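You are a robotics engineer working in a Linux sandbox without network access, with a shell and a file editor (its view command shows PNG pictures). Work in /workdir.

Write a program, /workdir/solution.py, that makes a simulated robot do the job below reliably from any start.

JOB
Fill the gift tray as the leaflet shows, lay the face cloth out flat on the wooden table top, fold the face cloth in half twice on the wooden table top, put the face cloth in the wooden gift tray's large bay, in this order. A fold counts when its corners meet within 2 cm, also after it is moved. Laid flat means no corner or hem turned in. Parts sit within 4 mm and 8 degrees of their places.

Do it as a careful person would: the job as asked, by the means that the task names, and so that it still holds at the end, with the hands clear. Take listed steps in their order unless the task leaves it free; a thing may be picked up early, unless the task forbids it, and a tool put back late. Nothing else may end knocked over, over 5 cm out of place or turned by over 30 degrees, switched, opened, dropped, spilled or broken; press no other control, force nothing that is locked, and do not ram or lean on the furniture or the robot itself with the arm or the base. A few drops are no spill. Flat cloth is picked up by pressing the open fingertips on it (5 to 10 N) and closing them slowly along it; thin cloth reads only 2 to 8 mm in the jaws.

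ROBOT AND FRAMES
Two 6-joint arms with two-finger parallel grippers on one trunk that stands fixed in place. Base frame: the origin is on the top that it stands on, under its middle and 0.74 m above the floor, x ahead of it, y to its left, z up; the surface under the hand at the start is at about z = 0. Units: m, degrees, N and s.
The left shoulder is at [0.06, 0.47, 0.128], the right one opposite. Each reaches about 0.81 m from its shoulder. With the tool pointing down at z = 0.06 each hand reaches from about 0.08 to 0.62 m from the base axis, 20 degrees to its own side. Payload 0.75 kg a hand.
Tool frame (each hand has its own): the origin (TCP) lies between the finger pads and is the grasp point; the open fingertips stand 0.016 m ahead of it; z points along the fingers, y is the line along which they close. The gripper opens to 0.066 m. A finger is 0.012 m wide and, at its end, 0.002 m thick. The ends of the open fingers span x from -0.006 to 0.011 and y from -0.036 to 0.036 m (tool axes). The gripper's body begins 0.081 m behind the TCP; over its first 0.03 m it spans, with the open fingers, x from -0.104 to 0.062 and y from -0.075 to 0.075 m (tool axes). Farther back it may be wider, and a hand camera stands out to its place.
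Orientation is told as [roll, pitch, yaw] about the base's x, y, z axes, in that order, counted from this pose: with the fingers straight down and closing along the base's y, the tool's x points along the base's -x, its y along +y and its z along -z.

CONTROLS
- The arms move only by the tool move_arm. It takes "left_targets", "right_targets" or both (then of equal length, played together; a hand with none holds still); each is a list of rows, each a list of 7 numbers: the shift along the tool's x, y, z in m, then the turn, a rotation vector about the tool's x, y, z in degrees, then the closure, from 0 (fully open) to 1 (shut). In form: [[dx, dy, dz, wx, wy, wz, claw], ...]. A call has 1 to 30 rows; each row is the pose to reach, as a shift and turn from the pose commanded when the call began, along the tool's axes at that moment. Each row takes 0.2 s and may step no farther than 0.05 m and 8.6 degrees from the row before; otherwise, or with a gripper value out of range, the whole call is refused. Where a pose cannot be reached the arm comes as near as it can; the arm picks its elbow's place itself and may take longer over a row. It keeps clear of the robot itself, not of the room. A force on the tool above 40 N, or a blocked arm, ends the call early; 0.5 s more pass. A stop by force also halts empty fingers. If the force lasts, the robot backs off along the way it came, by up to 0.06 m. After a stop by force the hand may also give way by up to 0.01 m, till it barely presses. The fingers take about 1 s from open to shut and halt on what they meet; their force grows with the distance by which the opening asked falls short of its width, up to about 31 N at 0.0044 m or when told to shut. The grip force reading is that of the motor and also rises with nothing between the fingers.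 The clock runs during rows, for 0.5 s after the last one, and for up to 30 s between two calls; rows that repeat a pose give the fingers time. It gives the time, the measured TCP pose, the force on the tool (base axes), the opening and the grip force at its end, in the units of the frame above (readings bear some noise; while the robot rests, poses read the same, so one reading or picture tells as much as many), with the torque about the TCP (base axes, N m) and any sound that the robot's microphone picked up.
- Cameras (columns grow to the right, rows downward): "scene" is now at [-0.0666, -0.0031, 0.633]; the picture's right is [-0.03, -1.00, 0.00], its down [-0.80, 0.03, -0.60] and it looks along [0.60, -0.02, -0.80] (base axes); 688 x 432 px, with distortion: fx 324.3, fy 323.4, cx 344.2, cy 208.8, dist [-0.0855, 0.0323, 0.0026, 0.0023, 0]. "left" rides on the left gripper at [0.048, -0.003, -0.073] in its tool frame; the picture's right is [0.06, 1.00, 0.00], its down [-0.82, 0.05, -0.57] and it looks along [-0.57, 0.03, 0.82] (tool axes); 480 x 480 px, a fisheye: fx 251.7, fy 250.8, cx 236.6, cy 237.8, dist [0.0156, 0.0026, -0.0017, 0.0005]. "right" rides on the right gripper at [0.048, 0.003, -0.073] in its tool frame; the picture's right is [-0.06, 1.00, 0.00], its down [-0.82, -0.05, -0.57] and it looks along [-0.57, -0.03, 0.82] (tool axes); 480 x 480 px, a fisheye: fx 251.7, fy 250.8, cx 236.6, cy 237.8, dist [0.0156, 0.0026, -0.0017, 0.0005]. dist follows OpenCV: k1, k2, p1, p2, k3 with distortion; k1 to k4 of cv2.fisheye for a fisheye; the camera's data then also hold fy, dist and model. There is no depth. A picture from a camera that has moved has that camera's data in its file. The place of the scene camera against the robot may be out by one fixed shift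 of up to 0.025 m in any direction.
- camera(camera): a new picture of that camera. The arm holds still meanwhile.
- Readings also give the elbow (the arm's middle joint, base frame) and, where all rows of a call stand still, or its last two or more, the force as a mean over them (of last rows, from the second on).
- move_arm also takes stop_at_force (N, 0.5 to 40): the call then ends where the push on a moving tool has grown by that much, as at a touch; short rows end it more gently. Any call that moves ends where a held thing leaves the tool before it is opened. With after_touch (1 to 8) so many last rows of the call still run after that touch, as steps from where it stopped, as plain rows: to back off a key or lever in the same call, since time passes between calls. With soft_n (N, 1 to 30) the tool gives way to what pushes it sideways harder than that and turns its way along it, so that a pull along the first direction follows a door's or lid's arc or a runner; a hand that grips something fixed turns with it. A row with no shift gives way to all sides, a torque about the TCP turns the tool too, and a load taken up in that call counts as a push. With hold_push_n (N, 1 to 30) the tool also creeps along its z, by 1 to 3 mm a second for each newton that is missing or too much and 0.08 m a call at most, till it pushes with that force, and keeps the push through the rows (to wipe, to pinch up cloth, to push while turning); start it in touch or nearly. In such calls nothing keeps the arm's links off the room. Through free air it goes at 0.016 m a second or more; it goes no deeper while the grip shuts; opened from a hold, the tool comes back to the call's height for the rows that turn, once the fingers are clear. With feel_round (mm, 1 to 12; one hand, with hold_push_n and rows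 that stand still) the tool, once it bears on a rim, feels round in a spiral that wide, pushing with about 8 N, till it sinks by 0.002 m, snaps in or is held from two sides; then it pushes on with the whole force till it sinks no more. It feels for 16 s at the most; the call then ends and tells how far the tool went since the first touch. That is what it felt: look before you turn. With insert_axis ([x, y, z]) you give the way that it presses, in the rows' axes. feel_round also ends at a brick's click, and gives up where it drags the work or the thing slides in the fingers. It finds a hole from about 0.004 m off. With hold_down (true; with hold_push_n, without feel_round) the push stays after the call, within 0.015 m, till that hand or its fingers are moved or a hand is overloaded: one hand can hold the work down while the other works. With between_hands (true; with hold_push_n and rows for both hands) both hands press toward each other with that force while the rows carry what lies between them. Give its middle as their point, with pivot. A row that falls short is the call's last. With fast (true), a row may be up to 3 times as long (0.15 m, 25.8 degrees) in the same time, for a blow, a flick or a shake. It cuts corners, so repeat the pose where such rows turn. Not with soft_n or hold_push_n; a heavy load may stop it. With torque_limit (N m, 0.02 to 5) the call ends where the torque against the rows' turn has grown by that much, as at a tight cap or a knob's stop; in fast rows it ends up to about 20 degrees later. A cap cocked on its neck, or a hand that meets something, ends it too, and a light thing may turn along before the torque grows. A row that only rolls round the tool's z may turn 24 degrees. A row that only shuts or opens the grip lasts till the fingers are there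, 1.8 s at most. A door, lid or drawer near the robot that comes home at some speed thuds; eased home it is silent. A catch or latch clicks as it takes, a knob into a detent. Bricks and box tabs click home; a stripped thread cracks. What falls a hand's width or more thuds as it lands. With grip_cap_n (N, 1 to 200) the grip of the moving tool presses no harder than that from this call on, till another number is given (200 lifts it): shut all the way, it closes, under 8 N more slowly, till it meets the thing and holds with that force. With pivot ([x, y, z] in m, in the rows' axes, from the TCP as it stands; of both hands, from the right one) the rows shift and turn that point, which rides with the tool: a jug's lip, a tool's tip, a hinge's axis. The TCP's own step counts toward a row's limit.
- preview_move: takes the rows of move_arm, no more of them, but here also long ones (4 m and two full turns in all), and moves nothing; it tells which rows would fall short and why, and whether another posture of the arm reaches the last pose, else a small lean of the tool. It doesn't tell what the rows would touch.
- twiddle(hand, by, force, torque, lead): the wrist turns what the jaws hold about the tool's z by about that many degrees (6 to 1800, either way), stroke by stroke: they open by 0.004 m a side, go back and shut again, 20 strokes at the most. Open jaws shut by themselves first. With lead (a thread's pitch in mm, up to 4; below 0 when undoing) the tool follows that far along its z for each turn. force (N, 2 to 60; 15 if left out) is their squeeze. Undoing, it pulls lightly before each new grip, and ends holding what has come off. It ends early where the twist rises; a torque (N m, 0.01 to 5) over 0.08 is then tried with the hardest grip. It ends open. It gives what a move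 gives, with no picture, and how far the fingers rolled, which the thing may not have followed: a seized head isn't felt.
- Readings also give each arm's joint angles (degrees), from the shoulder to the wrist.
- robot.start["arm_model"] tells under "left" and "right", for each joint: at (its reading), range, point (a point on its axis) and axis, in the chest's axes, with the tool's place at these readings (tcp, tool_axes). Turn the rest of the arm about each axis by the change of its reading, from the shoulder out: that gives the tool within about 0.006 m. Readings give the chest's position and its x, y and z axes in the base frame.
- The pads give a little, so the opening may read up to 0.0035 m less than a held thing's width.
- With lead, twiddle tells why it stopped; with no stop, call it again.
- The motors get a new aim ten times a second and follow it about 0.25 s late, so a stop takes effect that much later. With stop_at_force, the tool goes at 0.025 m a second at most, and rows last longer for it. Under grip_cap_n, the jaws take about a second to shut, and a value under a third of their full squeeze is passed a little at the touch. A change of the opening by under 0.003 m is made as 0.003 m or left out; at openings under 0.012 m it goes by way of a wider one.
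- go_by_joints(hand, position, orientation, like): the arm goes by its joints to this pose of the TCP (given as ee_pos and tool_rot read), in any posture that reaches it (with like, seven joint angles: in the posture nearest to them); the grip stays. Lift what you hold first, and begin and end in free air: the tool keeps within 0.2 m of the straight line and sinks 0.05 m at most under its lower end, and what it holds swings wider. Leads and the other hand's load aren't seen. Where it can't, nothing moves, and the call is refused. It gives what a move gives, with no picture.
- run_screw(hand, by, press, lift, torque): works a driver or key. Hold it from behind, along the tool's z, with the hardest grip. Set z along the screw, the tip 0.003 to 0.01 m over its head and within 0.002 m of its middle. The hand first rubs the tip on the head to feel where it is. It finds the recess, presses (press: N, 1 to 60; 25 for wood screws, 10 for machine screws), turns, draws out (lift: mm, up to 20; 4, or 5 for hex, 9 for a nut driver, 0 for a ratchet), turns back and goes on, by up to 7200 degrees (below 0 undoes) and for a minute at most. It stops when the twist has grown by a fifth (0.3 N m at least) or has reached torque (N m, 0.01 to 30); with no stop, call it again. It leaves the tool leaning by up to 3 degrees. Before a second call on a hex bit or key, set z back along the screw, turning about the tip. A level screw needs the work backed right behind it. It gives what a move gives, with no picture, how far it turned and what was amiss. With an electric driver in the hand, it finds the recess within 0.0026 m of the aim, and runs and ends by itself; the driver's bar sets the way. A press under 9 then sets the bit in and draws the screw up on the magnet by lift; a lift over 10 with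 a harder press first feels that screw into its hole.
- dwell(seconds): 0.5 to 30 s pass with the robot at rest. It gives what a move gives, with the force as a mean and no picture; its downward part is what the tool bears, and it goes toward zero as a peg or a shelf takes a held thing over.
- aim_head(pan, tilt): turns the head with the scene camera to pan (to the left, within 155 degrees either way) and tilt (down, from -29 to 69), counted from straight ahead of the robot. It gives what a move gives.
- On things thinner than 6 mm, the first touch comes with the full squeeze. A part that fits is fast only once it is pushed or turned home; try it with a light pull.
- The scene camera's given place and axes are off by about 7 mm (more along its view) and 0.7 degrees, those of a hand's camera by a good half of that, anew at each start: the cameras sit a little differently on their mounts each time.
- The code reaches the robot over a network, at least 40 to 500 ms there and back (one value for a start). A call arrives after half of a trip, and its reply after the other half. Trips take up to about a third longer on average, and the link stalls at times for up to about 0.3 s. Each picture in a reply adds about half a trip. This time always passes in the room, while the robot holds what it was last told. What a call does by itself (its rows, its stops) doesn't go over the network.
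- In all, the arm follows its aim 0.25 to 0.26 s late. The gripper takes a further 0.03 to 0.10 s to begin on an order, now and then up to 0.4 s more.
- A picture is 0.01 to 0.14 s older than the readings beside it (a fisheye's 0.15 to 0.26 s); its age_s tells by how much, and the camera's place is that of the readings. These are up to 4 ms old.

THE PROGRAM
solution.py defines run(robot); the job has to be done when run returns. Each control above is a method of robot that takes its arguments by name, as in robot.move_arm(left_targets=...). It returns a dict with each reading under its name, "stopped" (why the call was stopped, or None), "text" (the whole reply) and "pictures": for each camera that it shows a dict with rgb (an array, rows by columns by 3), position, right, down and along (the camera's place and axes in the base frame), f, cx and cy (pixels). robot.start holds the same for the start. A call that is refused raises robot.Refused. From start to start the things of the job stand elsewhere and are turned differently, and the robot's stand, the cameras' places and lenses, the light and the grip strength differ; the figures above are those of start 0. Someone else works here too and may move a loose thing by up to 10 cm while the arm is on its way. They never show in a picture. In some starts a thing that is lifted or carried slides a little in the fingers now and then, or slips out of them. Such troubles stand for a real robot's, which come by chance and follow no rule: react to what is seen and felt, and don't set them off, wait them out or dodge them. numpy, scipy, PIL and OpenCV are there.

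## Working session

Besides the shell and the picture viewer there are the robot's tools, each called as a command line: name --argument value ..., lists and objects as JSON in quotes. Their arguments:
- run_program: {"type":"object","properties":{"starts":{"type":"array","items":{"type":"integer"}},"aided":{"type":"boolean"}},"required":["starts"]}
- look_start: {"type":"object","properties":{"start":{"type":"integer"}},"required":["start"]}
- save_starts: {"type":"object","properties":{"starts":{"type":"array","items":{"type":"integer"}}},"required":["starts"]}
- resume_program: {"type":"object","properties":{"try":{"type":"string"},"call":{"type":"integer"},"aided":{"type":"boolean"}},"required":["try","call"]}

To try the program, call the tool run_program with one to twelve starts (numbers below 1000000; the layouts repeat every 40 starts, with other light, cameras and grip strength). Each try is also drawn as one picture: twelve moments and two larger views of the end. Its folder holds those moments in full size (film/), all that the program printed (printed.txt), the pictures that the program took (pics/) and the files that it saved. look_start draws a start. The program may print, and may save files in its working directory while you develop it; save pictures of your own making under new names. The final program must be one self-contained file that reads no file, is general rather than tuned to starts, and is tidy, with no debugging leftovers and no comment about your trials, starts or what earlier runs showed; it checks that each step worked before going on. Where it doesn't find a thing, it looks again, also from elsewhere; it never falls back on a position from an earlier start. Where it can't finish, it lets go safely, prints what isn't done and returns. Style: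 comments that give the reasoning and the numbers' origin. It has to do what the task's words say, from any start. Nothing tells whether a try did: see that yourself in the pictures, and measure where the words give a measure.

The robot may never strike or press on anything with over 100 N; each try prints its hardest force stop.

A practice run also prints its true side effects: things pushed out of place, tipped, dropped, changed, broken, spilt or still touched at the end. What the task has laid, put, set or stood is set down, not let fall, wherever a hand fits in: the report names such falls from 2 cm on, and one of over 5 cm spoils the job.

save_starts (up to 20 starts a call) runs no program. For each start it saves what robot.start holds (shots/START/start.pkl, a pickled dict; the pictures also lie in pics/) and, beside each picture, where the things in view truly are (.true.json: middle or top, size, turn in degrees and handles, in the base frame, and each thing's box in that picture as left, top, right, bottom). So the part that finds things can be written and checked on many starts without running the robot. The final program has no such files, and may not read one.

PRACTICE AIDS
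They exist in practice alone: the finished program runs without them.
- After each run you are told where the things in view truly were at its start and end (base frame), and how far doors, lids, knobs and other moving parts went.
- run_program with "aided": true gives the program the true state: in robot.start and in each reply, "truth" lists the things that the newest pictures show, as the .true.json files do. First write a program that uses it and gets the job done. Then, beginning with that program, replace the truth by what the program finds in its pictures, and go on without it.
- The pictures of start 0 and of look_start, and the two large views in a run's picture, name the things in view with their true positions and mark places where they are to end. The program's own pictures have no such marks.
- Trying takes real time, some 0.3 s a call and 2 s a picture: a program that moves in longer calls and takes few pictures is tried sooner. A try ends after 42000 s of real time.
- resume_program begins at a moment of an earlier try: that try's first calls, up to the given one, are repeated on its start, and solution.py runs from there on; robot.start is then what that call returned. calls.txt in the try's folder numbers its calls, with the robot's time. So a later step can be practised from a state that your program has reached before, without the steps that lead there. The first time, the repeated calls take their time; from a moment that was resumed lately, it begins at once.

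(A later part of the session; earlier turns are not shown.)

View /workdir/tmp/sheet0.png

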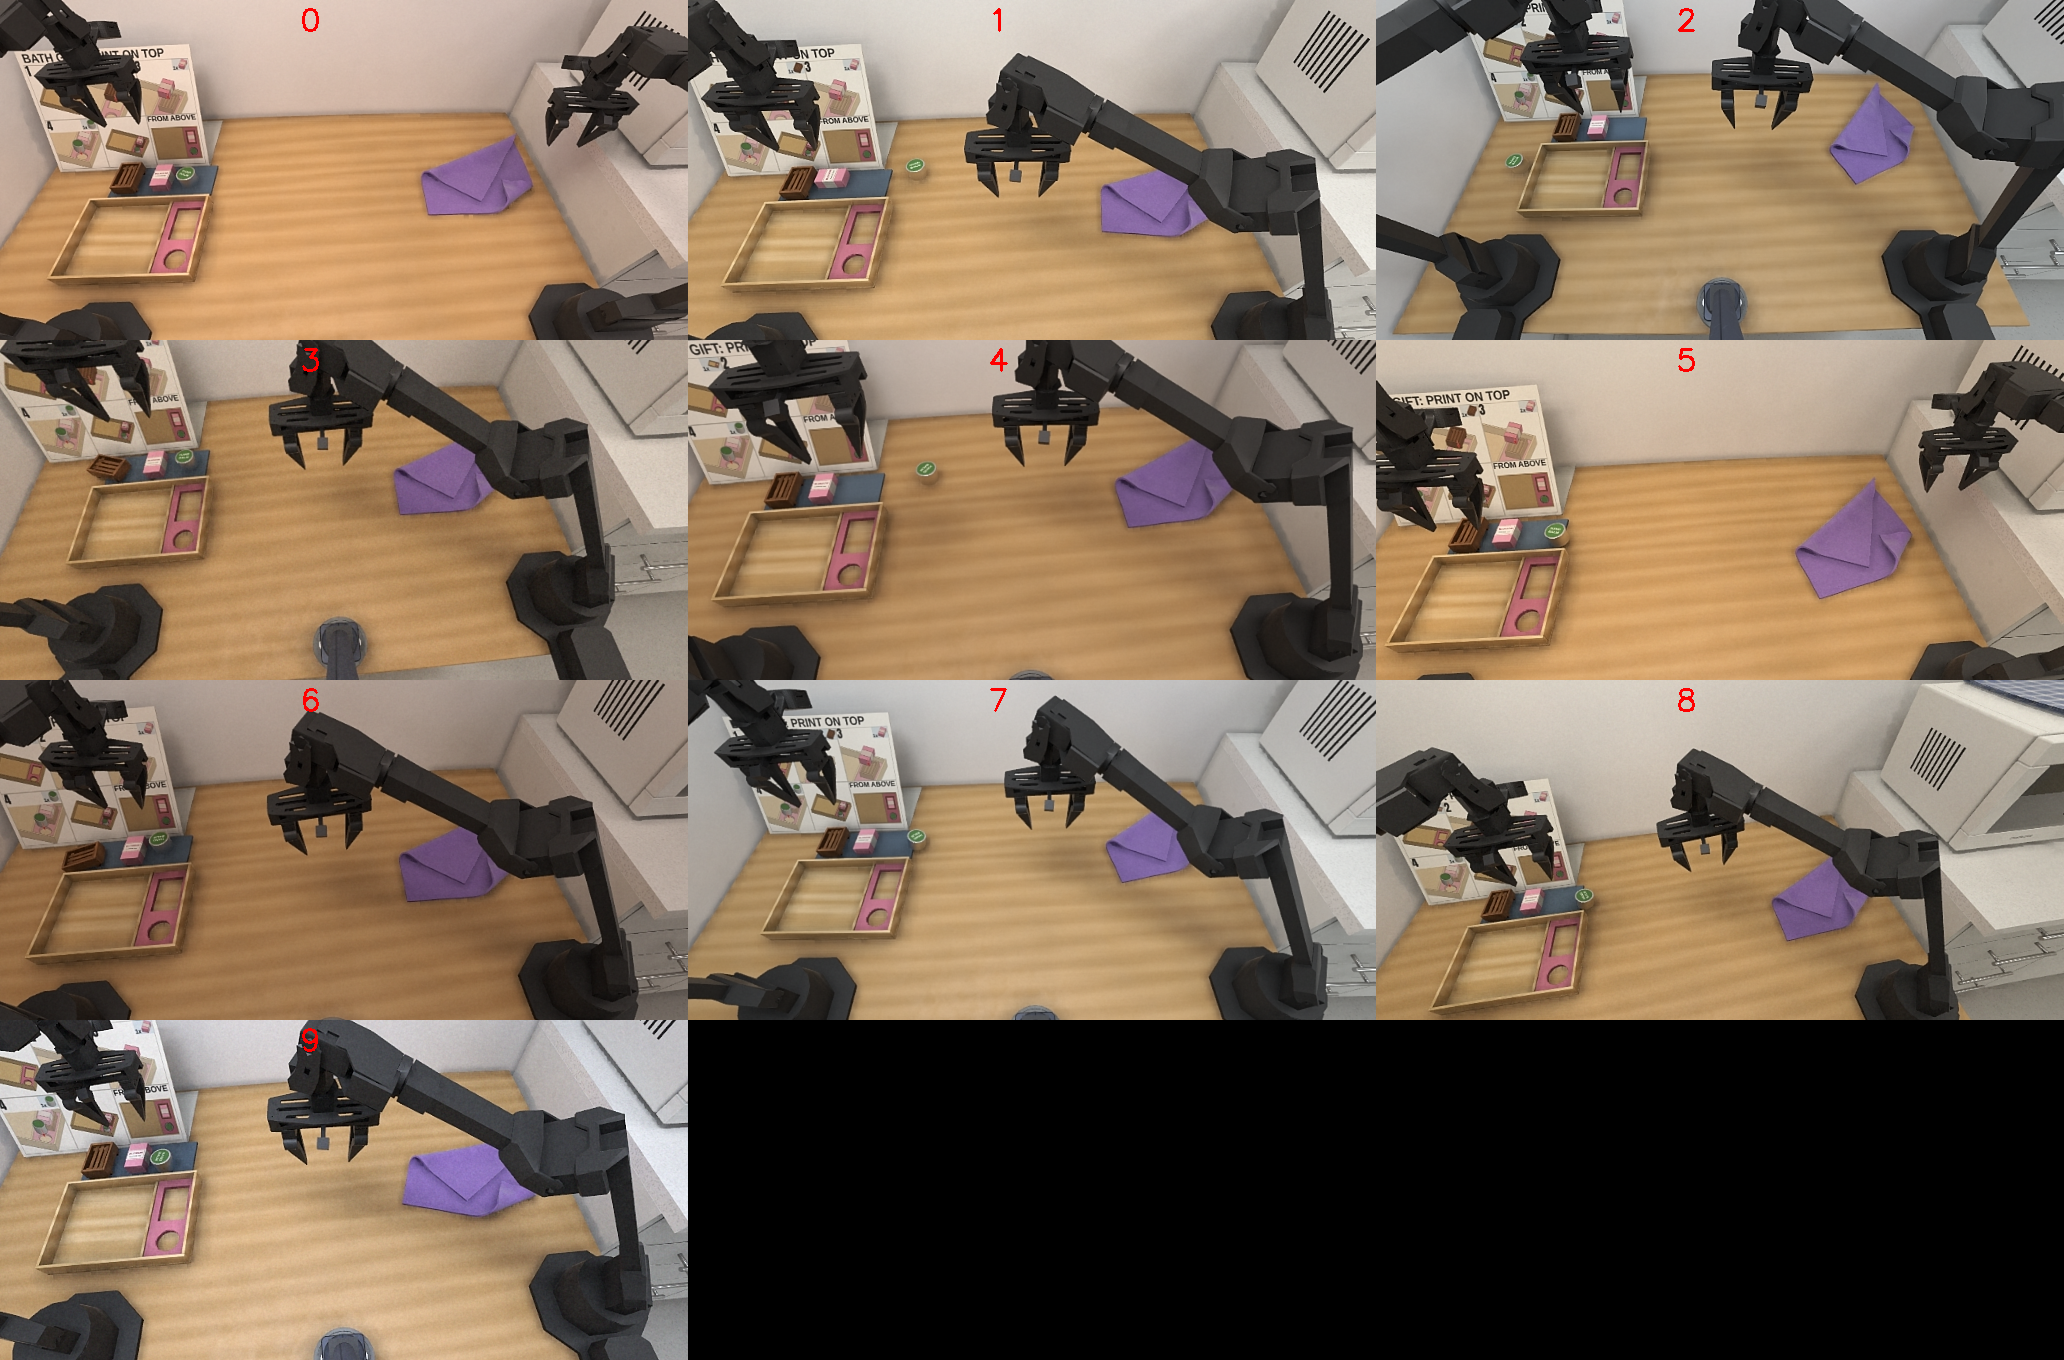

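```bash
cd /workdir; python3 - <<'E'
import json,pickle,numpy as np
for s in range(40):
    T={}
    for c in ['scene','left','right']:
        for t in json.load(open(f'/workdir/shots/{s}/pics/000_{c}.true.json'))['things']: T[t['name']]=t
    d=pickle.load(open(f'shots/{s}/start.pkl','rb'))
    o=f'{s:2d}'
    for n,k in [('wooden gift tray','tray'),('slatted soap dish','dish'),('blossom bath soap','soap'),('hand balm tin','tin'),('bath gift leaflet','leaf')]:
        if n in T:
            t=T[n]; c=t['centre']; o+=f" {k} {c[0]:.3f},{c[1]:.3f},{c[2]*1000:.0f} y{t['yaw']:.0f}"+(f" t{t['tilt']}" if t['tilt'] else '')
        else: o+=f' {k} -'
    o+=f" tab {T['wooden table top']['top'][1]} cam {d['pictures']['scene']['position'].round(2)} f{d['pictures']['scene']['f']:.0f}"
    print(o)
E
```

```text
 0 tray 0.310,0.455,18 y-90 dish 0.486,0.535,24 y-90 soap 0.486,0.445,21 y-90 tin 0.479,0.377,25 y-112 leaf 0.636,0.550,133 y-90 tab 0.12 cam [-0.07 -0.    0.63] f324
 1 tray 0.316,0.440,18 y-90 dish 0.486,0.535,24 y-90 soap 0.500,0.456,21 y0 tin 0.520,0.246,17 y-67 leaf 0.636,0.550,133 y-90 tab 0.12 cam [-0.07 -0.    0.63] f334
 2 tray 0.316,0.340,18 y-90 dish 0.486,0.435,24 y-90 soap 0.486,0.345,21 y-90 tin 0.365,0.549,17 y-16 leaf - tab 0.02 cam [-0.08  0.    0.62] f282
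 3 tray 0.316,0.440,18 y-90 dish 0.485,0.568,24 y-19 soap 0.486,0.445,21 y-90 tin 0.486,0.360,25 y-90 leaf - tab 0.12 cam [-0.09 -0.01  0.62] f304
 4 tray 0.316,0.440,18 y-90 dish 0.486,0.535,24 y-90 soap 0.486,0.445,21 y-90 tin 0.513,0.206,17 y143 leaf - tab 0.12 cam [-0.07 -0.01  0.63] f359
 5 tray 0.316,0.440,18 y-90 dish 0.486,0.535,24 y-90 soap 0.486,0.445,21 y-90 tin 0.468,0.321,25 y-104 leaf 0.648,0.547,133 y-89 tab 0.12 cam [-0.07 -0.01  0.63] f355
 6 tray 0.316,0.440,18 y-90 dish 0.474,0.566,20 y-170 t8 soap 0.486,0.445,21 y-90 tin 0.499,0.380,25 y95 leaf 0.636,0.550,133 y-90 tab 0.12 cam [-0.07 -0.01  0.63] f347
 7 tray 0.313,0.457,18 y-90 dish 0.486,0.535,24 y-90 soap 0.486,0.445,21 y-90 tin 0.485,0.304,22 y140 t16 leaf 0.640,0.553,133 y-91 tab 0.12 cam [-0.07 -0.    0.63] f303
 8 tray 0.316,0.390,18 y-90 dish 0.486,0.485,24 y-90 soap 0.486,0.395,21 y-90 tin 0.469,0.248,21 y28 t13 leaf 0.636,0.500,133 y-90 tab 0.07 cam [-0.06 -0.02  0.64] f286
 9 tray 0.316,0.440,18 y-90 dish 0.486,0.535,24 y-90 soap 0.486,0.445,21 y-90 tin 0.465,0.379,25 y169 leaf 0.636,0.550,133 y-90 tab 0.12 cam [-0.08 -0.01  0.62] f342
10 tray 0.316,0.440,18 y-90 dish 0.486,0.535,24 y-90 soap 0.486,0.445,21 y-90 tin 0.461,0.324,25 y180 leaf 0.636,0.550,133 y-90 tab 0.12 cam [-0.08 -0.01  0.62] f326
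11 tray 0.309,0.423,18 y-88 dish 0.486,0.535,24 y-90 soap 0.486,0.445,21 y-90 tin 0.432,0.208,17 y-79 leaf - tab 0.12 cam [-0.08 -0.    0.62] f334
12 tray 0.316,0.440,18 y-90 dish 0.486,0.535,24 y-90 soap 0.487,0.470,21 y89 tin 0.466,0.306,23 y-118 t18 leaf 0.647,0.534,133 y-89 tab 0.12 cam [-0.08 -0.01  0.62] f376
13 tray 0.310,0.454,18 y-90 dish 0.486,0.535,24 y-90 soap 0.486,0.445,21 y-90 tin 0.375,0.233,17 y13 leaf - tab 0.12 cam [-0.08 -0.    0.62] f350
14 tray 0.316,0.440,18 y-90 dish 0.486,0.535,24 y-90 soap 0.486,0.445,21 y-90 tin 0.577,0.254,17 y152 leaf - tab 0.12 cam [-0.07 -0.01  0.63] f291
15 tray 0.309,0.446,18 y-93 dish 0.486,0.535,24 y-90 soap 0.486,0.445,21 y-90 tin 0.491,0.267,17 y-52 leaf 0.636,0.550,133 y-90 tab 0.12 cam [-0.07 -0.    0.63] f289
16 tray 0.316,0.440,18 y-90 dish 0.486,0.535,24 y-90 soap 0.486,0.445,21 y-90 tin 0.480,0.326,25 y-63 leaf 0.636,0.550,133 y-90 tab 0.12 cam [-0.07 -0.01  0.63] f345
17 tray 0.311,0.456,18 y-89 dish 0.486,0.535,24 y-90 soap 0.486,0.445,21 y-90 tin 0.412,0.204,17 y132 leaf 0.636,0.550,133 y-90 tab 0.12 cam [-0.07 -0.01  0.63] f317
18 tray 0.310,0.441,18 y-90 dish 0.476,0.576,20 y167 t8 soap 0.501,0.422,21 y-5 tin 0.468,0.337,25 y16 leaf 0.639,0.546,133 y-91 tab 0.12 cam [-0.07 -0.    0.63] f302
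19 tray 0.311,0.435,18 y-89 dish 0.486,0.535,24 y-90 soap 0.486,0.445,21 y-90 tin 0.513,0.295,21 y107 t12 leaf - tab 0.12 cam [-0.07 -0.    0.63] f384
20 tray 0.312,0.409,18 y-90 dish 0.486,0.535,24 y-90 soap 0.486,0.445,21 y-90 tin 0.447,0.666,17 y26 leaf - tab 0.12 cam [-0.09 -0.    0.61] f289
21 tray 0.312,0.370,18 y-91 dish 0.486,0.485,24 y-90 soap 0.486,0.395,21 y-90 tin 0.473,0.274,25 y-45 leaf 0.636,0.500,133 y-90 tab 0.07 cam [-0.07 -0.01  0.63] f324
22 tray 0.316,0.440,18 y-90 dish 0.478,0.541,24 y87 soap 0.486,0.445,21 y-90 tin 0.469,0.300,22 y-19 t14 leaf 0.636,0.550,133 y-90 tab 0.12 cam [-0.07 -0.01  0.63] f376
23 tray 0.316,0.440,18 y-90 dish 0.486,0.535,24 y-90 soap 0.486,0.445,21 y-90 tin 0.370,0.230,17 y72 leaf - tab 0.12 cam [-0.07 -0.01  0.62] f386
24 tray 0.310,0.444,18 y-91 dish 0.486,0.535,24 y-90 soap 0.486,0.445,21 y-90 tin 0.487,0.377,25 y139 leaf - tab 0.12 cam [-0.07 -0.01  0.63] f304
25 tray 0.316,0.390,18 y-90 dish 0.486,0.485,24 y-90 soap 0.486,0.395,21 y-90 tin 0.486,0.310,25 y-90 leaf 0.639,0.486,133 y-91 tab 0.07 cam [-0.09 -0.01  0.62] f282
26 tray 0.316,0.340,18 y-90 dish 0.486,0.435,24 y-90 soap 0.486,0.345,21 y-90 tin 0.434,0.561,17 y-109 leaf - tab 0.02 cam [-0.07  0.01  0.63] f298
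27 tray 0.316,0.440,18 y-90 dish 0.486,0.535,24 y-90 soap 0.475,0.454,21 y-163 tin 0.363,0.171,17 y-132 leaf 0.636,0.556,133 y-90 tab 0.12 cam [-0.06 -0.01  0.64] f298
28 tray 0.316,0.440,18 y-90 dish 0.486,0.535,24 y-90 soap 0.486,0.445,21 y-90 tin 0.486,0.360,25 y-90 leaf - tab 0.12 cam [-0.08 -0.    0.62] f330
29 tray 0.316,0.440,18 y-90 dish 0.486,0.535,24 y-90 soap 0.486,0.445,21 y-90 tin 0.490,0.328,25 y-98 leaf 0.636,0.550,133 y-90 tab 0.12 cam [-0.08 -0.01  0.62] f305
30 tray 0.316,0.440,18 y-90 dish 0.486,0.535,24 y-90 soap 0.486,0.445,21 y-90 tin 0.478,0.381,25 y85 leaf - tab 0.12 cam [-0.07 -0.01  0.63] f332
31 tray 0.310,0.438,18 y-91 dish 0.486,0.535,24 y-90 soap 0.485,0.409,21 y80 tin 0.467,0.294,21 y-165 t12 leaf - tab 0.12 cam [-0.07 -0.    0.63] f316
32 tray 0.316,0.440,18 y-90 dish 0.486,0.535,24 y-90 soap 0.486,0.445,21 y-90 tin 0.370,0.216,17 y-141 leaf - tab 0.12 cam [-0.07 -0.    0.63] f374
33 tray 0.316,0.340,18 y-90 dish 0.486,0.435,24 y-90 soap 0.476,0.332,21 y104 tin 0.468,0.232,25 y-146 leaf - tab 0.02 cam [-0.08  0.    0.62] f323
34 tray 0.316,0.440,18 y-90 dish 0.486,0.535,24 y-90 soap 0.486,0.445,21 y-90 tin 0.486,0.360,25 y-90 leaf 0.636,0.550,133 y-90 tab 0.12 cam [-0.08 -0.01  0.62] f326
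35 tray 0.311,0.374,18 y92 dish 0.486,0.535,24 y-90 soap 0.486,0.445,21 y-90 tin 0.475,0.380,25 y170 leaf 0.649,0.556,133 y-89 tab 0.12 cam [-0.07 -0.01  0.63] f333
36 tray 0.316,0.440,18 y-90 dish 0.486,0.535,24 y-90 soap 0.486,0.445,21 y-90 tin 0.471,0.298,22 y-163 t13 leaf 0.636,0.550,133 y-90 tab 0.12 cam [-0.08 -0.    0.62] f295
37 tray 0.308,0.438,18 y-93 dish 0.486,0.535,24 y-90 soap 0.486,0.445,21 y-90 tin 0.486,0.377,25 y-120 leaf 0.636,0.550,133 y-90 tab 0.12 cam [-0.09 -0.    0.62] f331
38 tray 0.316,0.440,18 y-90 dish 0.486,0.535,24 y-90 soap 0.486,0.445,21 y-90 tin 0.476,0.376,25 y140 leaf 0.636,0.550,133 y-90 tab 0.12 cam [-0.08 -0.    0.62] f344
39 tray 0.316,0.440,18 y-90 dish 0.486,0.535,24 y-90 soap 0.486,0.445,21 y-90 tin 0.483,0.328,25 y-71 leaf 0.648,0.556,133 y-90 tab 0.12 cam [-0.06 -0.01  0.64] f313
```

```bash
cd /workdir; python3 - <<'E'
import pickle,cv2,numpy as np
ims=[]
for s in range(10,40):
    d=pickle.load(open(f'shots/{s}/start.pkl','rb'))
    im=d['pictures']['scene']['rgb'][:,:,::-1].copy()
    cv2.putText(im,str(s),(300,30),0,1,(0,0,255),2)
    ims.append(cv2.resize(im,None,fx=.58,fy=.58,interpolation=cv2.INTER_AREA))
cv2.imwrite('tmp/sheetb.png',np.vstack([np.hstack(ims[i*5:i*5+5]) for i in range(6)]))
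E
```

```text
(no output)
```

View /workdir/tmp/sheetb.png

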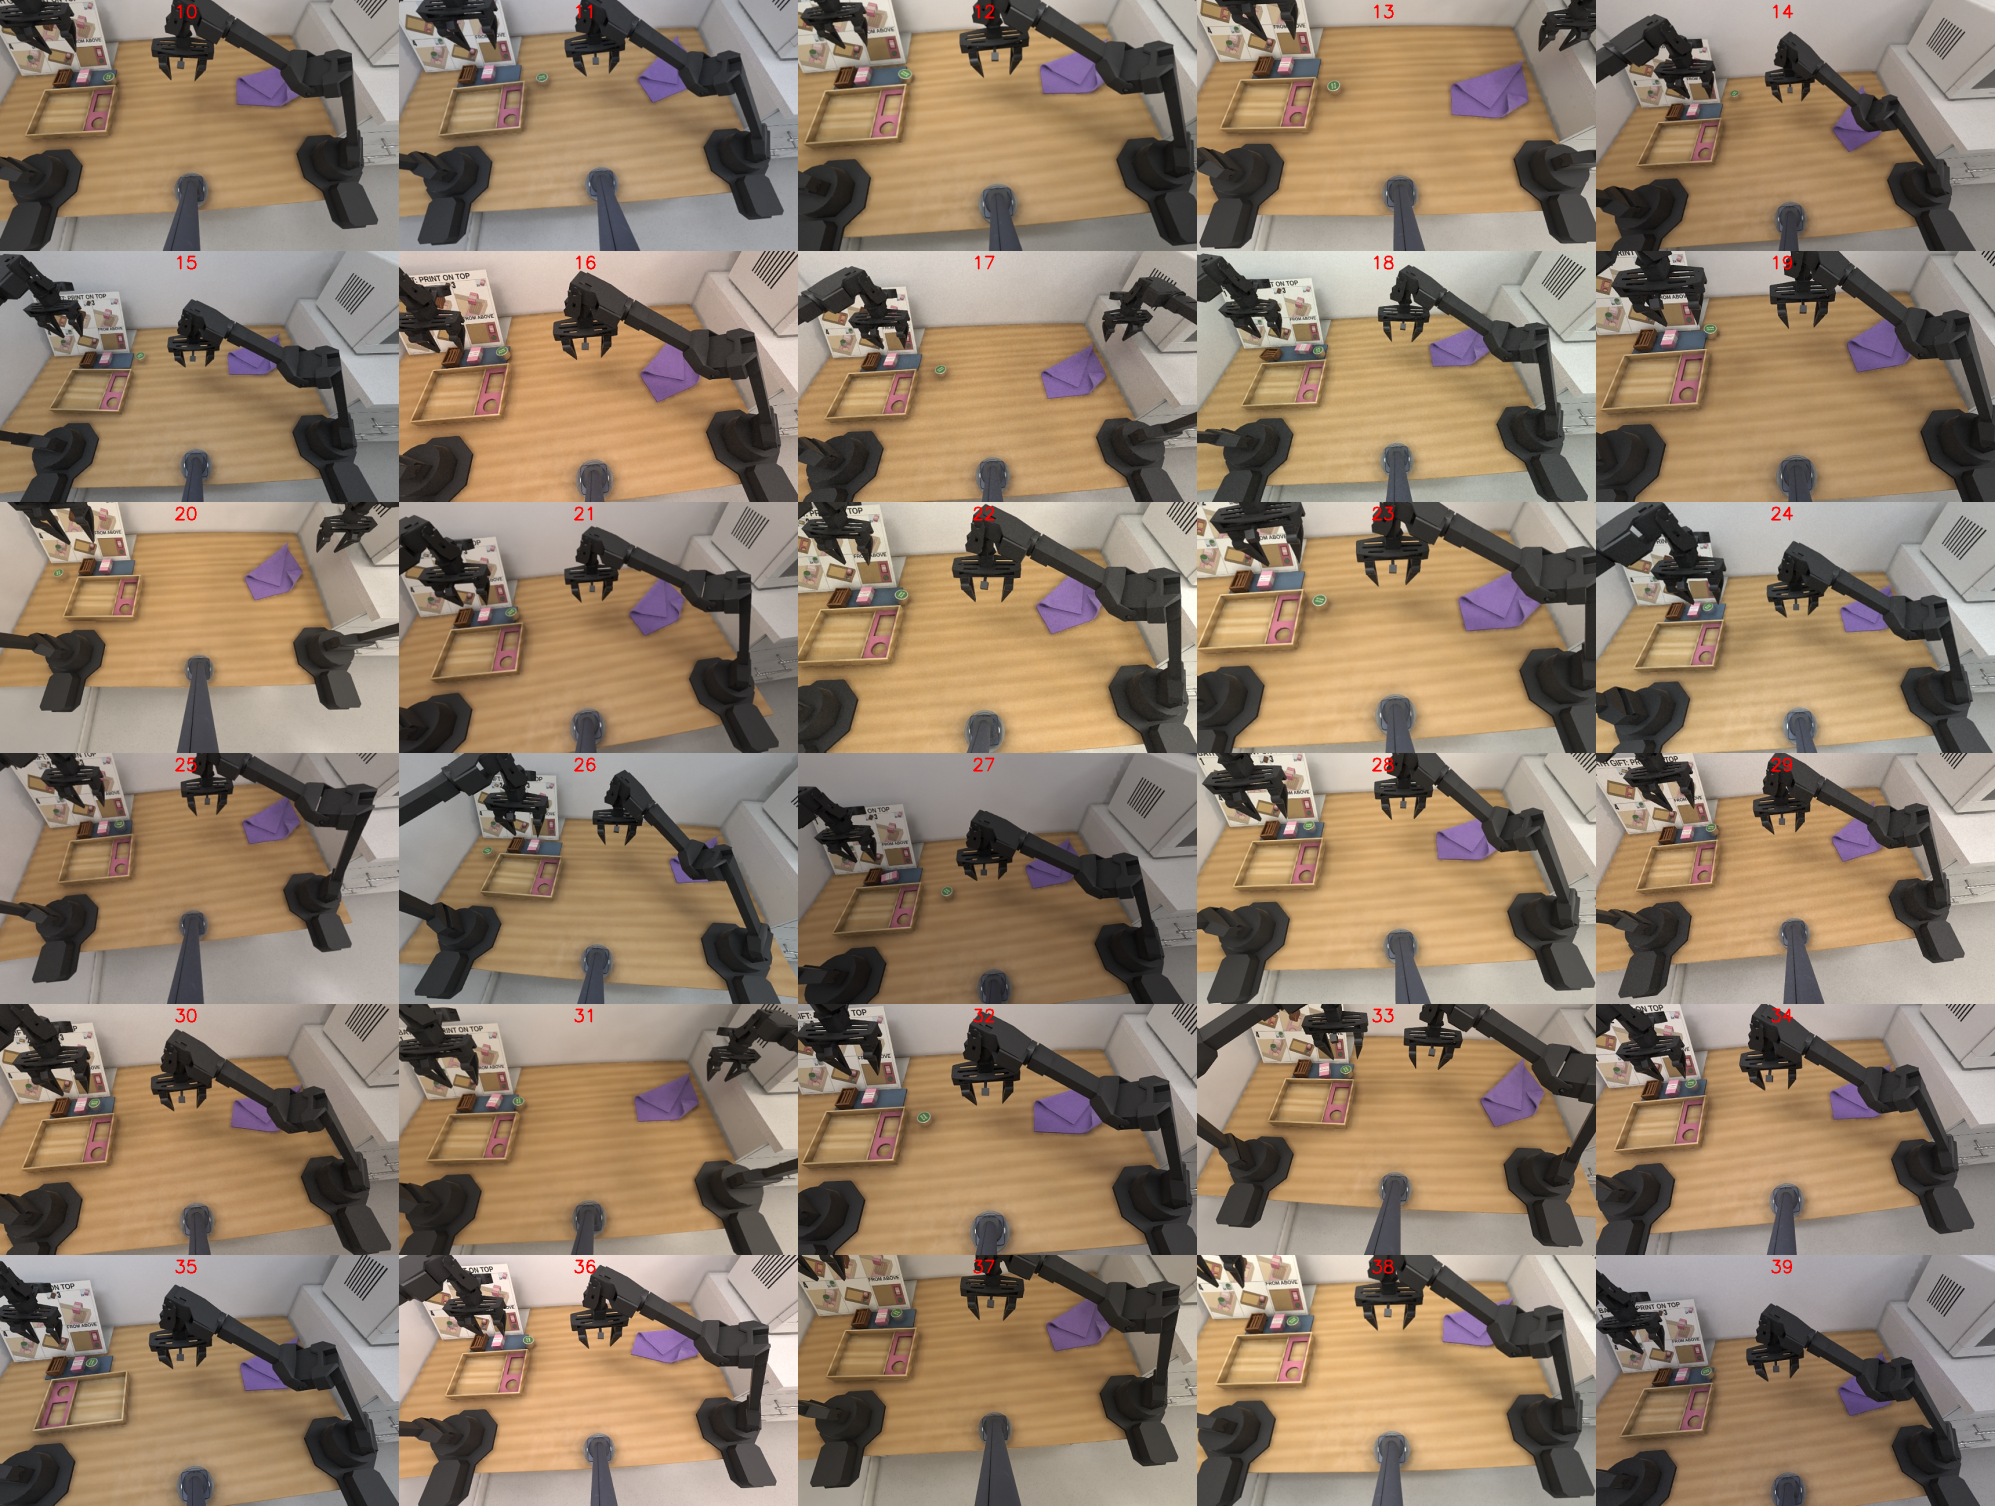

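```bash
cd /workdir; cat > solution.py <<'E'
import numpy as np, os, time
from scipy.spatial.transform import Rotation as Ro
R0=np.diag([-1.,1,-1])
def rot(rpy): return Ro.from_euler('xyz',rpy,degrees=True).as_matrix()@R0
def run(robot):
    print(os.getcwd(), os.listdir('.'), os.path.exists('/workdir/shots'))
    st=robot.start
    print(st.get('truth'))
    cmd={h:(np.array(st[h+'_ee_pos']),rot(st[h+'_tool_rot'])) for h in('left','right')}
    def mv(h,p,rpy,claw=0,**kw):
        p0,Ra=cmd[h]; R=rot(rpy); p=np.array(p,float)
        d=Ra.T@(p-p0); w=Ro.from_matrix(Ra.T@R).as_rotvec(degrees=True)
        n=max(1,int(np.ceil(max(np.linalg.norm(d)/0.03,np.linalg.norm(w)/7))))
        rows=[list(d*k/n)+list(w*k/n)+[claw] for k in range(1,n+1)]
        t=time.time()
        r=robot.move_arm(**{h+'_targets':rows},**kw)
        cmd[h]=(p,R)
        print('CMD',h,p,rpy,'wall',time.time()-t); print(r['text']); print(list(r.keys()), list(r['pictures'].keys()) if r.get('pictures') else None)
        return r
    mv('left',[0.40,0.55,0.2],[0,0,0])
    mv('left',[0.40,0.55,0.2],[0,-35,0])
    r=robot.camera(camera='left'); print(r['text'], list(r.keys()))
    mv('left',[0.48,0.46,0.13],[0,-35,0])
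    r=robot.camera(camera='left')
    mv('left',[0.48,0.63,0.13],[0,-35,0])
    r=robot.camera(camera='left')
    mv('left',[0.25,0.62,0.25],[0,0,0])
    r=robot.aim_head(pan=35,tilt=35); print(r['text'])
    r=robot.camera(camera='scene')
    print(robot.preview_move(left_targets=[[-0.5,0,0,0,0,0,0]]))
E
```

```text
(no output)
```

run_program --starts '[0]' --aided true

```text
start 0: the program ran to its end; ended at 12 s after 11 calls; force stops 0; side effects: none; picture: runs/004_start0/film.png
truly, at the start (base frame, m): wooden gift tray middle [0.31, 0.455, 0.018], turned -90.0 degrees; slatted soap dish middle [0.486, 0.535, 0.024], turned -90.0 degrees; blossom bath soap middle [0.486, 0.445, 0.021], turned -90.0 degrees; hand balm tin middle [0.479, 0.377, 0.025], turned -112.0 degrees; face cloth middle [0.468, -0.38, 0.007], its own corners [[0.454, -0.43, 0.008], [0.617, -0.527, 0.024], [0.384, -0.352, 0.008], [0.354, -0.215, 0.003]], 63% lying open; wooden table top top [0.346, 0.12, 0.0], turned -90.0 degrees; wooden gift tray's large bay top [0.31, 0.502, 0.006], turned -90.0 degrees; gift board middle [0.486, 0.45, 0.004], turned -90.0 degrees; bath gift leaflet middle [0.636, 0.55, 0.133], turned -90.0 degrees; microwave door middle [0.346, -0.804, 0.311], turned to 0.0 degrees (shut 0.0, open 100.0)
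truly, at the end (base frame, m): wooden gift tray middle [0.31, 0.455, 0.018], turned -90.0 degrees; slatted soap dish middle [0.486, 0.535, 0.024], turned -90.0 degrees; blossom bath soap middle [0.486, 0.445, 0.021], turned -90.0 degrees; hand balm tin middle [0.479, 0.377, 0.025], turned -112.0 degrees; face cloth middle [0.468, -0.38, 0.007], its own corners [[0.454, -0.43, 0.008], [0.617, -0.527, 0.024], [0.384, -0.352, 0.008], [0.354, -0.215, 0.003]], 63% lying open; wooden table top top [0.346, 0.12, 0.0], turned -90.0 degrees; wooden gift tray's large bay top [0.31, 0.502, 0.006], turned -90.0 degrees; microwave door middle [0.346, -0.804, 0.311], turned to 0.0 degrees (shut 0.0, open 100.0); gift board middle [0.486, 0.45, 0.004], turned -90.0 degrees; bath gift leaflet middle [0.636, 0.55, 0.133], turned -90.0 degrees
truly, parts that move: microwave door turns from 0 (shut) to 100 (open) degrees: 0 at the start, 0 to 0 on the way, 0 at the end
left_finger_force: 0.1
left_joint angles: [-38.7, -21.8, 0.0, 109.0, 0.7, 93.7, -38.9]
left_elbow: [0.0159, 0.4349, 0.429]
right_ee_pos: [0.395, -0.4708, 0.2024]
right_tool_rot: [-0.2, 0.9, 0.1]
right_force: [1.3, 1.1, 0.6]
right_wrist_torque: [0.06, 0.15, -0.01]
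right_grip_width: 0.0659
right_finger_force: 0.0
right_joint angles: [-0.1, -3.8, 0.0, 99.3, -0.2, 85.4, -0.2]
right_elbow: [0.0999, -0.4701, 0.431]
chest position: [0.0, 0.0002, 0.128]
chest axes: [[1.0, 0.0, 0.0], [0.0, 1.0, 0.0], [0.0, 0.0, 1.0]]
head pan, tilt: [35.0, 35.1]
{'stopped': None, 'text': 'left hand would fall short: row 1 (row 1: the arm is stretched; short by 0.197 m and 0.0 degrees; no clear posture reaches the last pose from here)', 'left hand would fall short': 'row 1 (row 1: the arm is stretched; short by 0.197 m and 0.0 degrees; no clear posture reaches the last pose from here)', 'truth': [{'name': 'wooden gift tray', 'centre': [0.31, 0.455, 0.018], 'size': [0.3, 0.21, 0.036], 'yaw': -90.0, 'tilt': 0, 'foot_top_z': [0.0, 0.036]}, {'name': 'slatted soap dish', 'centre': [0.486, 0.535, 0.024], 'size': [0.056, 0.086, 0.032], 'yaw': -90.0, 'tilt': 0, 'foot_top_z': [0.008, 0.04]}, {'name': 'blossom bath soap', 'centre': [0.486, 0.445, 0.021], 'size': [0.043, 0.071, 0.026], 'yaw': -90.0, 'tilt': 0, 'foot_top_z': [0.008, 0.034]}, {'name': 'hand balm tin', 'centre': [0.479, 0.377, 0.025], 'size': [0.047, 0.047, 0.034], 'yaw': -112.0, 'tilt': 0, 'foot_top_z': [0.008, 0.042]}, {'name': 'face cloth', 'centre': [0.468, -0.38, 0.007], 'corners': [[0.471, -0.22, 0.007], [0.354, -0.215, 0.003], [0.44, -0.509, 0.007], [0.617, -0.527, 0.024]], 'top_z': 0.026, 'own_corners': [[0.454, -0.43, 0.008], [0.617, -0.527, 0.024], [0.384, -0.352, 0.008], [0.354, -0.215, 0.003]], 'lies_open': 0.63}, {'name': 'wooden table top', 'top': [0.346, 0.12, 0.0], 'size': [1.32, 0.78], 'yaw': -90.0}, {'name': "wooden gift tray's large bay", 'top': [0.31, 0.502, 0.006], 'size': [0.192, 0.196], 'yaw': -90.0}, {'name': 'microwave door', 'centre': [0.346, -0.804, 0.311], 'handles': [[0.294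, -0.949, 0.311]], 'moves': 'turns', 'axis': [0.0, 0.0, -1.0], 'pivot': [0.332, -0.632, 0.305], 'now': 0.0, 'shut_open': [0.0, 100.0]}, {'name': 'gift board', 'centre': [0.486, 0.45, 0.004], 'size': [0.27, 0.1, 0.008], 'yaw': -90.0, 'tilt': 0, 'foot_top_z': [0.0, 0.008]}, {'name': 'bath gift leaflet', 'centre': [0.636, 0.55, 0.133], 'size': [0.42, 0.193, 0.265], 'yaw': -90.0, 'tilt': 0, 'foot_top_z': [0.0, 0.265]}], 'pictures': {}}
```

```bash
cd /workdir; ls -R runs/004_start0 | head -60; cat runs/004_start0/calls.txt; grep -v -E "^(right_|chest|left_elbow)" runs/004_start0/printed.txt | cut -c1-300 | head -90
```

```text
runs/004_start0:
calls.txt
film
film.png
pics
printed.txt
solution.py

runs/004_start0/film:
00_0s.png
01_0s.png
02_5s.png
03_5s.png
04_5s.png
05_12s.png
06_12s.png
07_12s.png
08_12s.png
09_12s.png
10_12s.png
11_12s.png

runs/004_start0/pics:
000_left.json
000_left.png
000_right.json
000_right.png
000_scene.json
000_scene.png
003_left.json
003_left.png
006_left.json
006_left.png
008_left.json
008_left.png
012_scene.json
012_scene.png
1 1.8 s move_arm
2 3.5 s move_arm
3 3.7 s camera
4 5.4 s move_arm
5 5.6 s camera
6 7.5 s move_arm
7 7.7 s camera
8 10.3 s move_arm
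9 11.9 s aim_head
10 12.0 s camera
11 12.3 s preview_move
/workdir/runs/004_start0 ['.link', 'solution.py', 'printed.txt', 'pics'] True
[{'name': 'wooden gift tray', 'centre': [0.31, 0.455, 0.018], 'size': [0.3, 0.21, 0.036], 'yaw': -90.0, 'tilt': 0, 'foot_top_z': [0.0, 0.036]}, {'name': 'slatted soap dish', 'centre': [0.486, 0.535, 0.024], 'size': [0.056, 0.086, 0.032], 'yaw': -90.0, 'tilt': 0, 'foot_top_z': [0.008, 0.04]}, {'name'
CMD left [0.4  0.55 0.2 ] [0, 0, 0] wall 1.2592086791992188
time: 1.8
left_ee_pos: [0.4023, 0.5473, 0.1985]
left_tool_rot: [-0.1, 0.0, 0.2]
left_force: [3.5, 0.4, 2.7]
left_wrist_torque: [0.05, 0.18, -0.02]
left_grip_width: 0.0659
left_finger_force: 0.0
left_joint angles: [-12.8, -1.3, 0.0, 97.2, 0.1, 84.1, -12.6]
left joints allow a turn about the tool's z of: [160.0, -180.0]
head pan, tilt: [-1.9, 53.4]
['stopped', 'text', 'time', 'left_ee_pos', 'left_tool_rot', 'left_force', 'left_wrist_torque', 'left_grip_width', 'left_finger_force', 'left_joint angles', 'left_elbow', 'right_ee_pos', 'right_tool_rot', 'right_force', 'right_wrist_torque', 'right_grip_width', 'right_finger_force', 'right_joint angl
CMD left [0.4  0.55 0.2 ] [0, -35, 0] wall 1.1277720928192139
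time: 3.5
left_ee_pos: [0.4012, 0.5486, 0.1967]
left_tool_rot: [-0.5, -34.5, 0.0]
left_force: [7.0, 2.7, 1.5]
left_wrist_torque: [0.02, 0.14, -0.06]
left_grip_width: 0.0659
left_finger_force: 0.0
left_joint angles: [-19.5, -20.6, 0.0, 123.8, 16.2, 45.3, -27.9]
left joints allow a turn about the tool's z of: [140.0, -200.0]
head pan, tilt: [-1.9, 53.4]
['stopped', 'text', 'time', 'left_ee_pos', 'left_tool_rot', 'left_force', 'left_wrist_torque', 'left_grip_width', 'left_finger_force', 'left_joint angles', 'left_elbow', 'right_ee_pos', 'right_tool_rot', 'right_force', 'right_wrist_torque', 'right_grip_width', 'right_finger_force', 'right_joint angl
taken ['stopped', 'text', 'taken', 'truth', 'pictures']
CMD left [0.48 0.46 0.13] [0, -35, 0] wall 1.2759971618652344
time: 5.4
left_ee_pos: [0.4762, 0.4616, 0.1305]
left_tool_rot: [-0.5, -34.6, 0.3]
left_force: [-6.1, 0.2, -0.4]
left_wrist_torque: [-0.07, 0.2, 0.01]
left_grip_width: 0.0659
left_finger_force: 0.1
left_joint angles: [1.4, -4.4, 0.0, 121.6, -1.1, 28.4, 2.4]
left joints allow a turn about the tool's z of: [180.0, -170.0]
head pan, tilt: [-1.9, 53.4]
['stopped', 'text', 'time', 'left_ee_pos', 'left_tool_rot', 'left_force', 'left_wrist_torque', 'left_grip_width', 'left_finger_force', 'left_joint angles', 'left_elbow', 'right_ee_pos', 'right_tool_rot', 'right_force', 'right_wrist_torque', 'right_grip_width', 'right_finger_force', 'right_joint angl
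CMD left [0.48 0.63 0.13] [0, -35, 0] wall 1.4262058734893799
time: 7.5
left_ee_pos: [0.4783, 0.6262, 0.129]
left_tool_rot: [-0.5, -34.9, 0.3]
left_force: [-5.0, -3.3, -1.3]
left_wrist_torque: [0.2, -0.08, 0.05]
left_grip_width: 0.0659
left_finger_force: 0.1
left_joint angles: [-27.4, 2.6, 0.0, 113.5, 27.6, 35.5, -45.9]
left joints allow a turn about the tool's z of: [130.0, -220.0]
head pan, tilt: [-1.9, 53.4]
['stopped', 'text', 'time', 'left_ee_pos', 'left_tool_rot', 'left_force', 'left_wrist_torque', 'left_grip_width', 'left_finger_force', 'left_joint angles', 'left_elbow', 'right_ee_pos', 'right_tool_rot', 'right_force', 'right_wrist_torque', 'right_grip_width', 'right_finger_force', 'right_joint angl
CMD left [0.25 0.62 0.25] [0, 0, 0] wall 1.724644422531128
time: 10.3
left_ee_pos: [0.2499, 0.6186, 0.2436]
left_tool_rot: [-1.1, 0.1, -0.2]
left_force: [1.6, -0.1, -4.2]
left_wrist_torque: [0.01, -0.16, -0.02]
left_grip_width: 0.0659
left_finger_force: 0.0
left_joint angles: [-38.7, -21.8, 0.0, 109.0, 0.8, 93.6, -38.9]
left joints allow a turn about the tool's z of: [130.0, -210.0]
head pan, tilt: [-1.9, 53.4]
['stopped', 'text', 'time', 'left_ee_pos', 'left_tool_rot', 'left_force', 'left_wrist_torque', 'left_grip_width', 'left_finger_force', 'left_joint angles', 'left_elbow', 'right_ee_pos', 'right_tool_rot', 'right_force', 'right_wrist_torque', 'right_grip_width', 'right_finger_force', 'right_joint angl
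time: 11.9
left_ee_pos: [0.2495, 0.6187, 0.2437]
left_tool_rot: [-1.1, 0.2, -0.2]
left_force: [1.3, 0.8, -4.3]
left_wrist_torque: [0.07, -0.2, 0.02]
left_grip_width: 0.0659
left_finger_force: 0.1
left_joint angles: [-38.7, -21.8, 0.0, 109.0, 0.7, 93.7, -38.9]
head pan, tilt: [35.0, 35.1]
{'stopped': None, 'text': 'left hand would fall short: row 1 (row 1: the arm is stretched; short by 0.197 m and 0.0 degrees; no clear posture reaches the last pose from here)', 'left hand would fall short': 'row 1 (row 1: the arm is stretched; short by 0.197 m and 0.0 degrees; no clear posture reach
```

```bash
cd /workdir; python3 - <<'E'
import cv2,numpy as np
a=cv2.imread('runs/004_start0/pics/012_scene.png')
b=[cv2.rotate(cv2.imread(f'runs/004_start0/pics/{n}_left.png'),cv2.ROTATE_180) for n in('003','006','008')]
cv2.imwrite('tmp/a.png',cv2.resize(a[100:400,150:500],None,fx=3,fy=3,interpolation=cv2.INTER_CUBIC))
cv2.imwrite('tmp/b.png',cv2.resize(np.hstack(b),None,fx=1.35,fy=1.35,interpolation=cv2.INTER_CUBIC))
E
```

```text
(no output)
```

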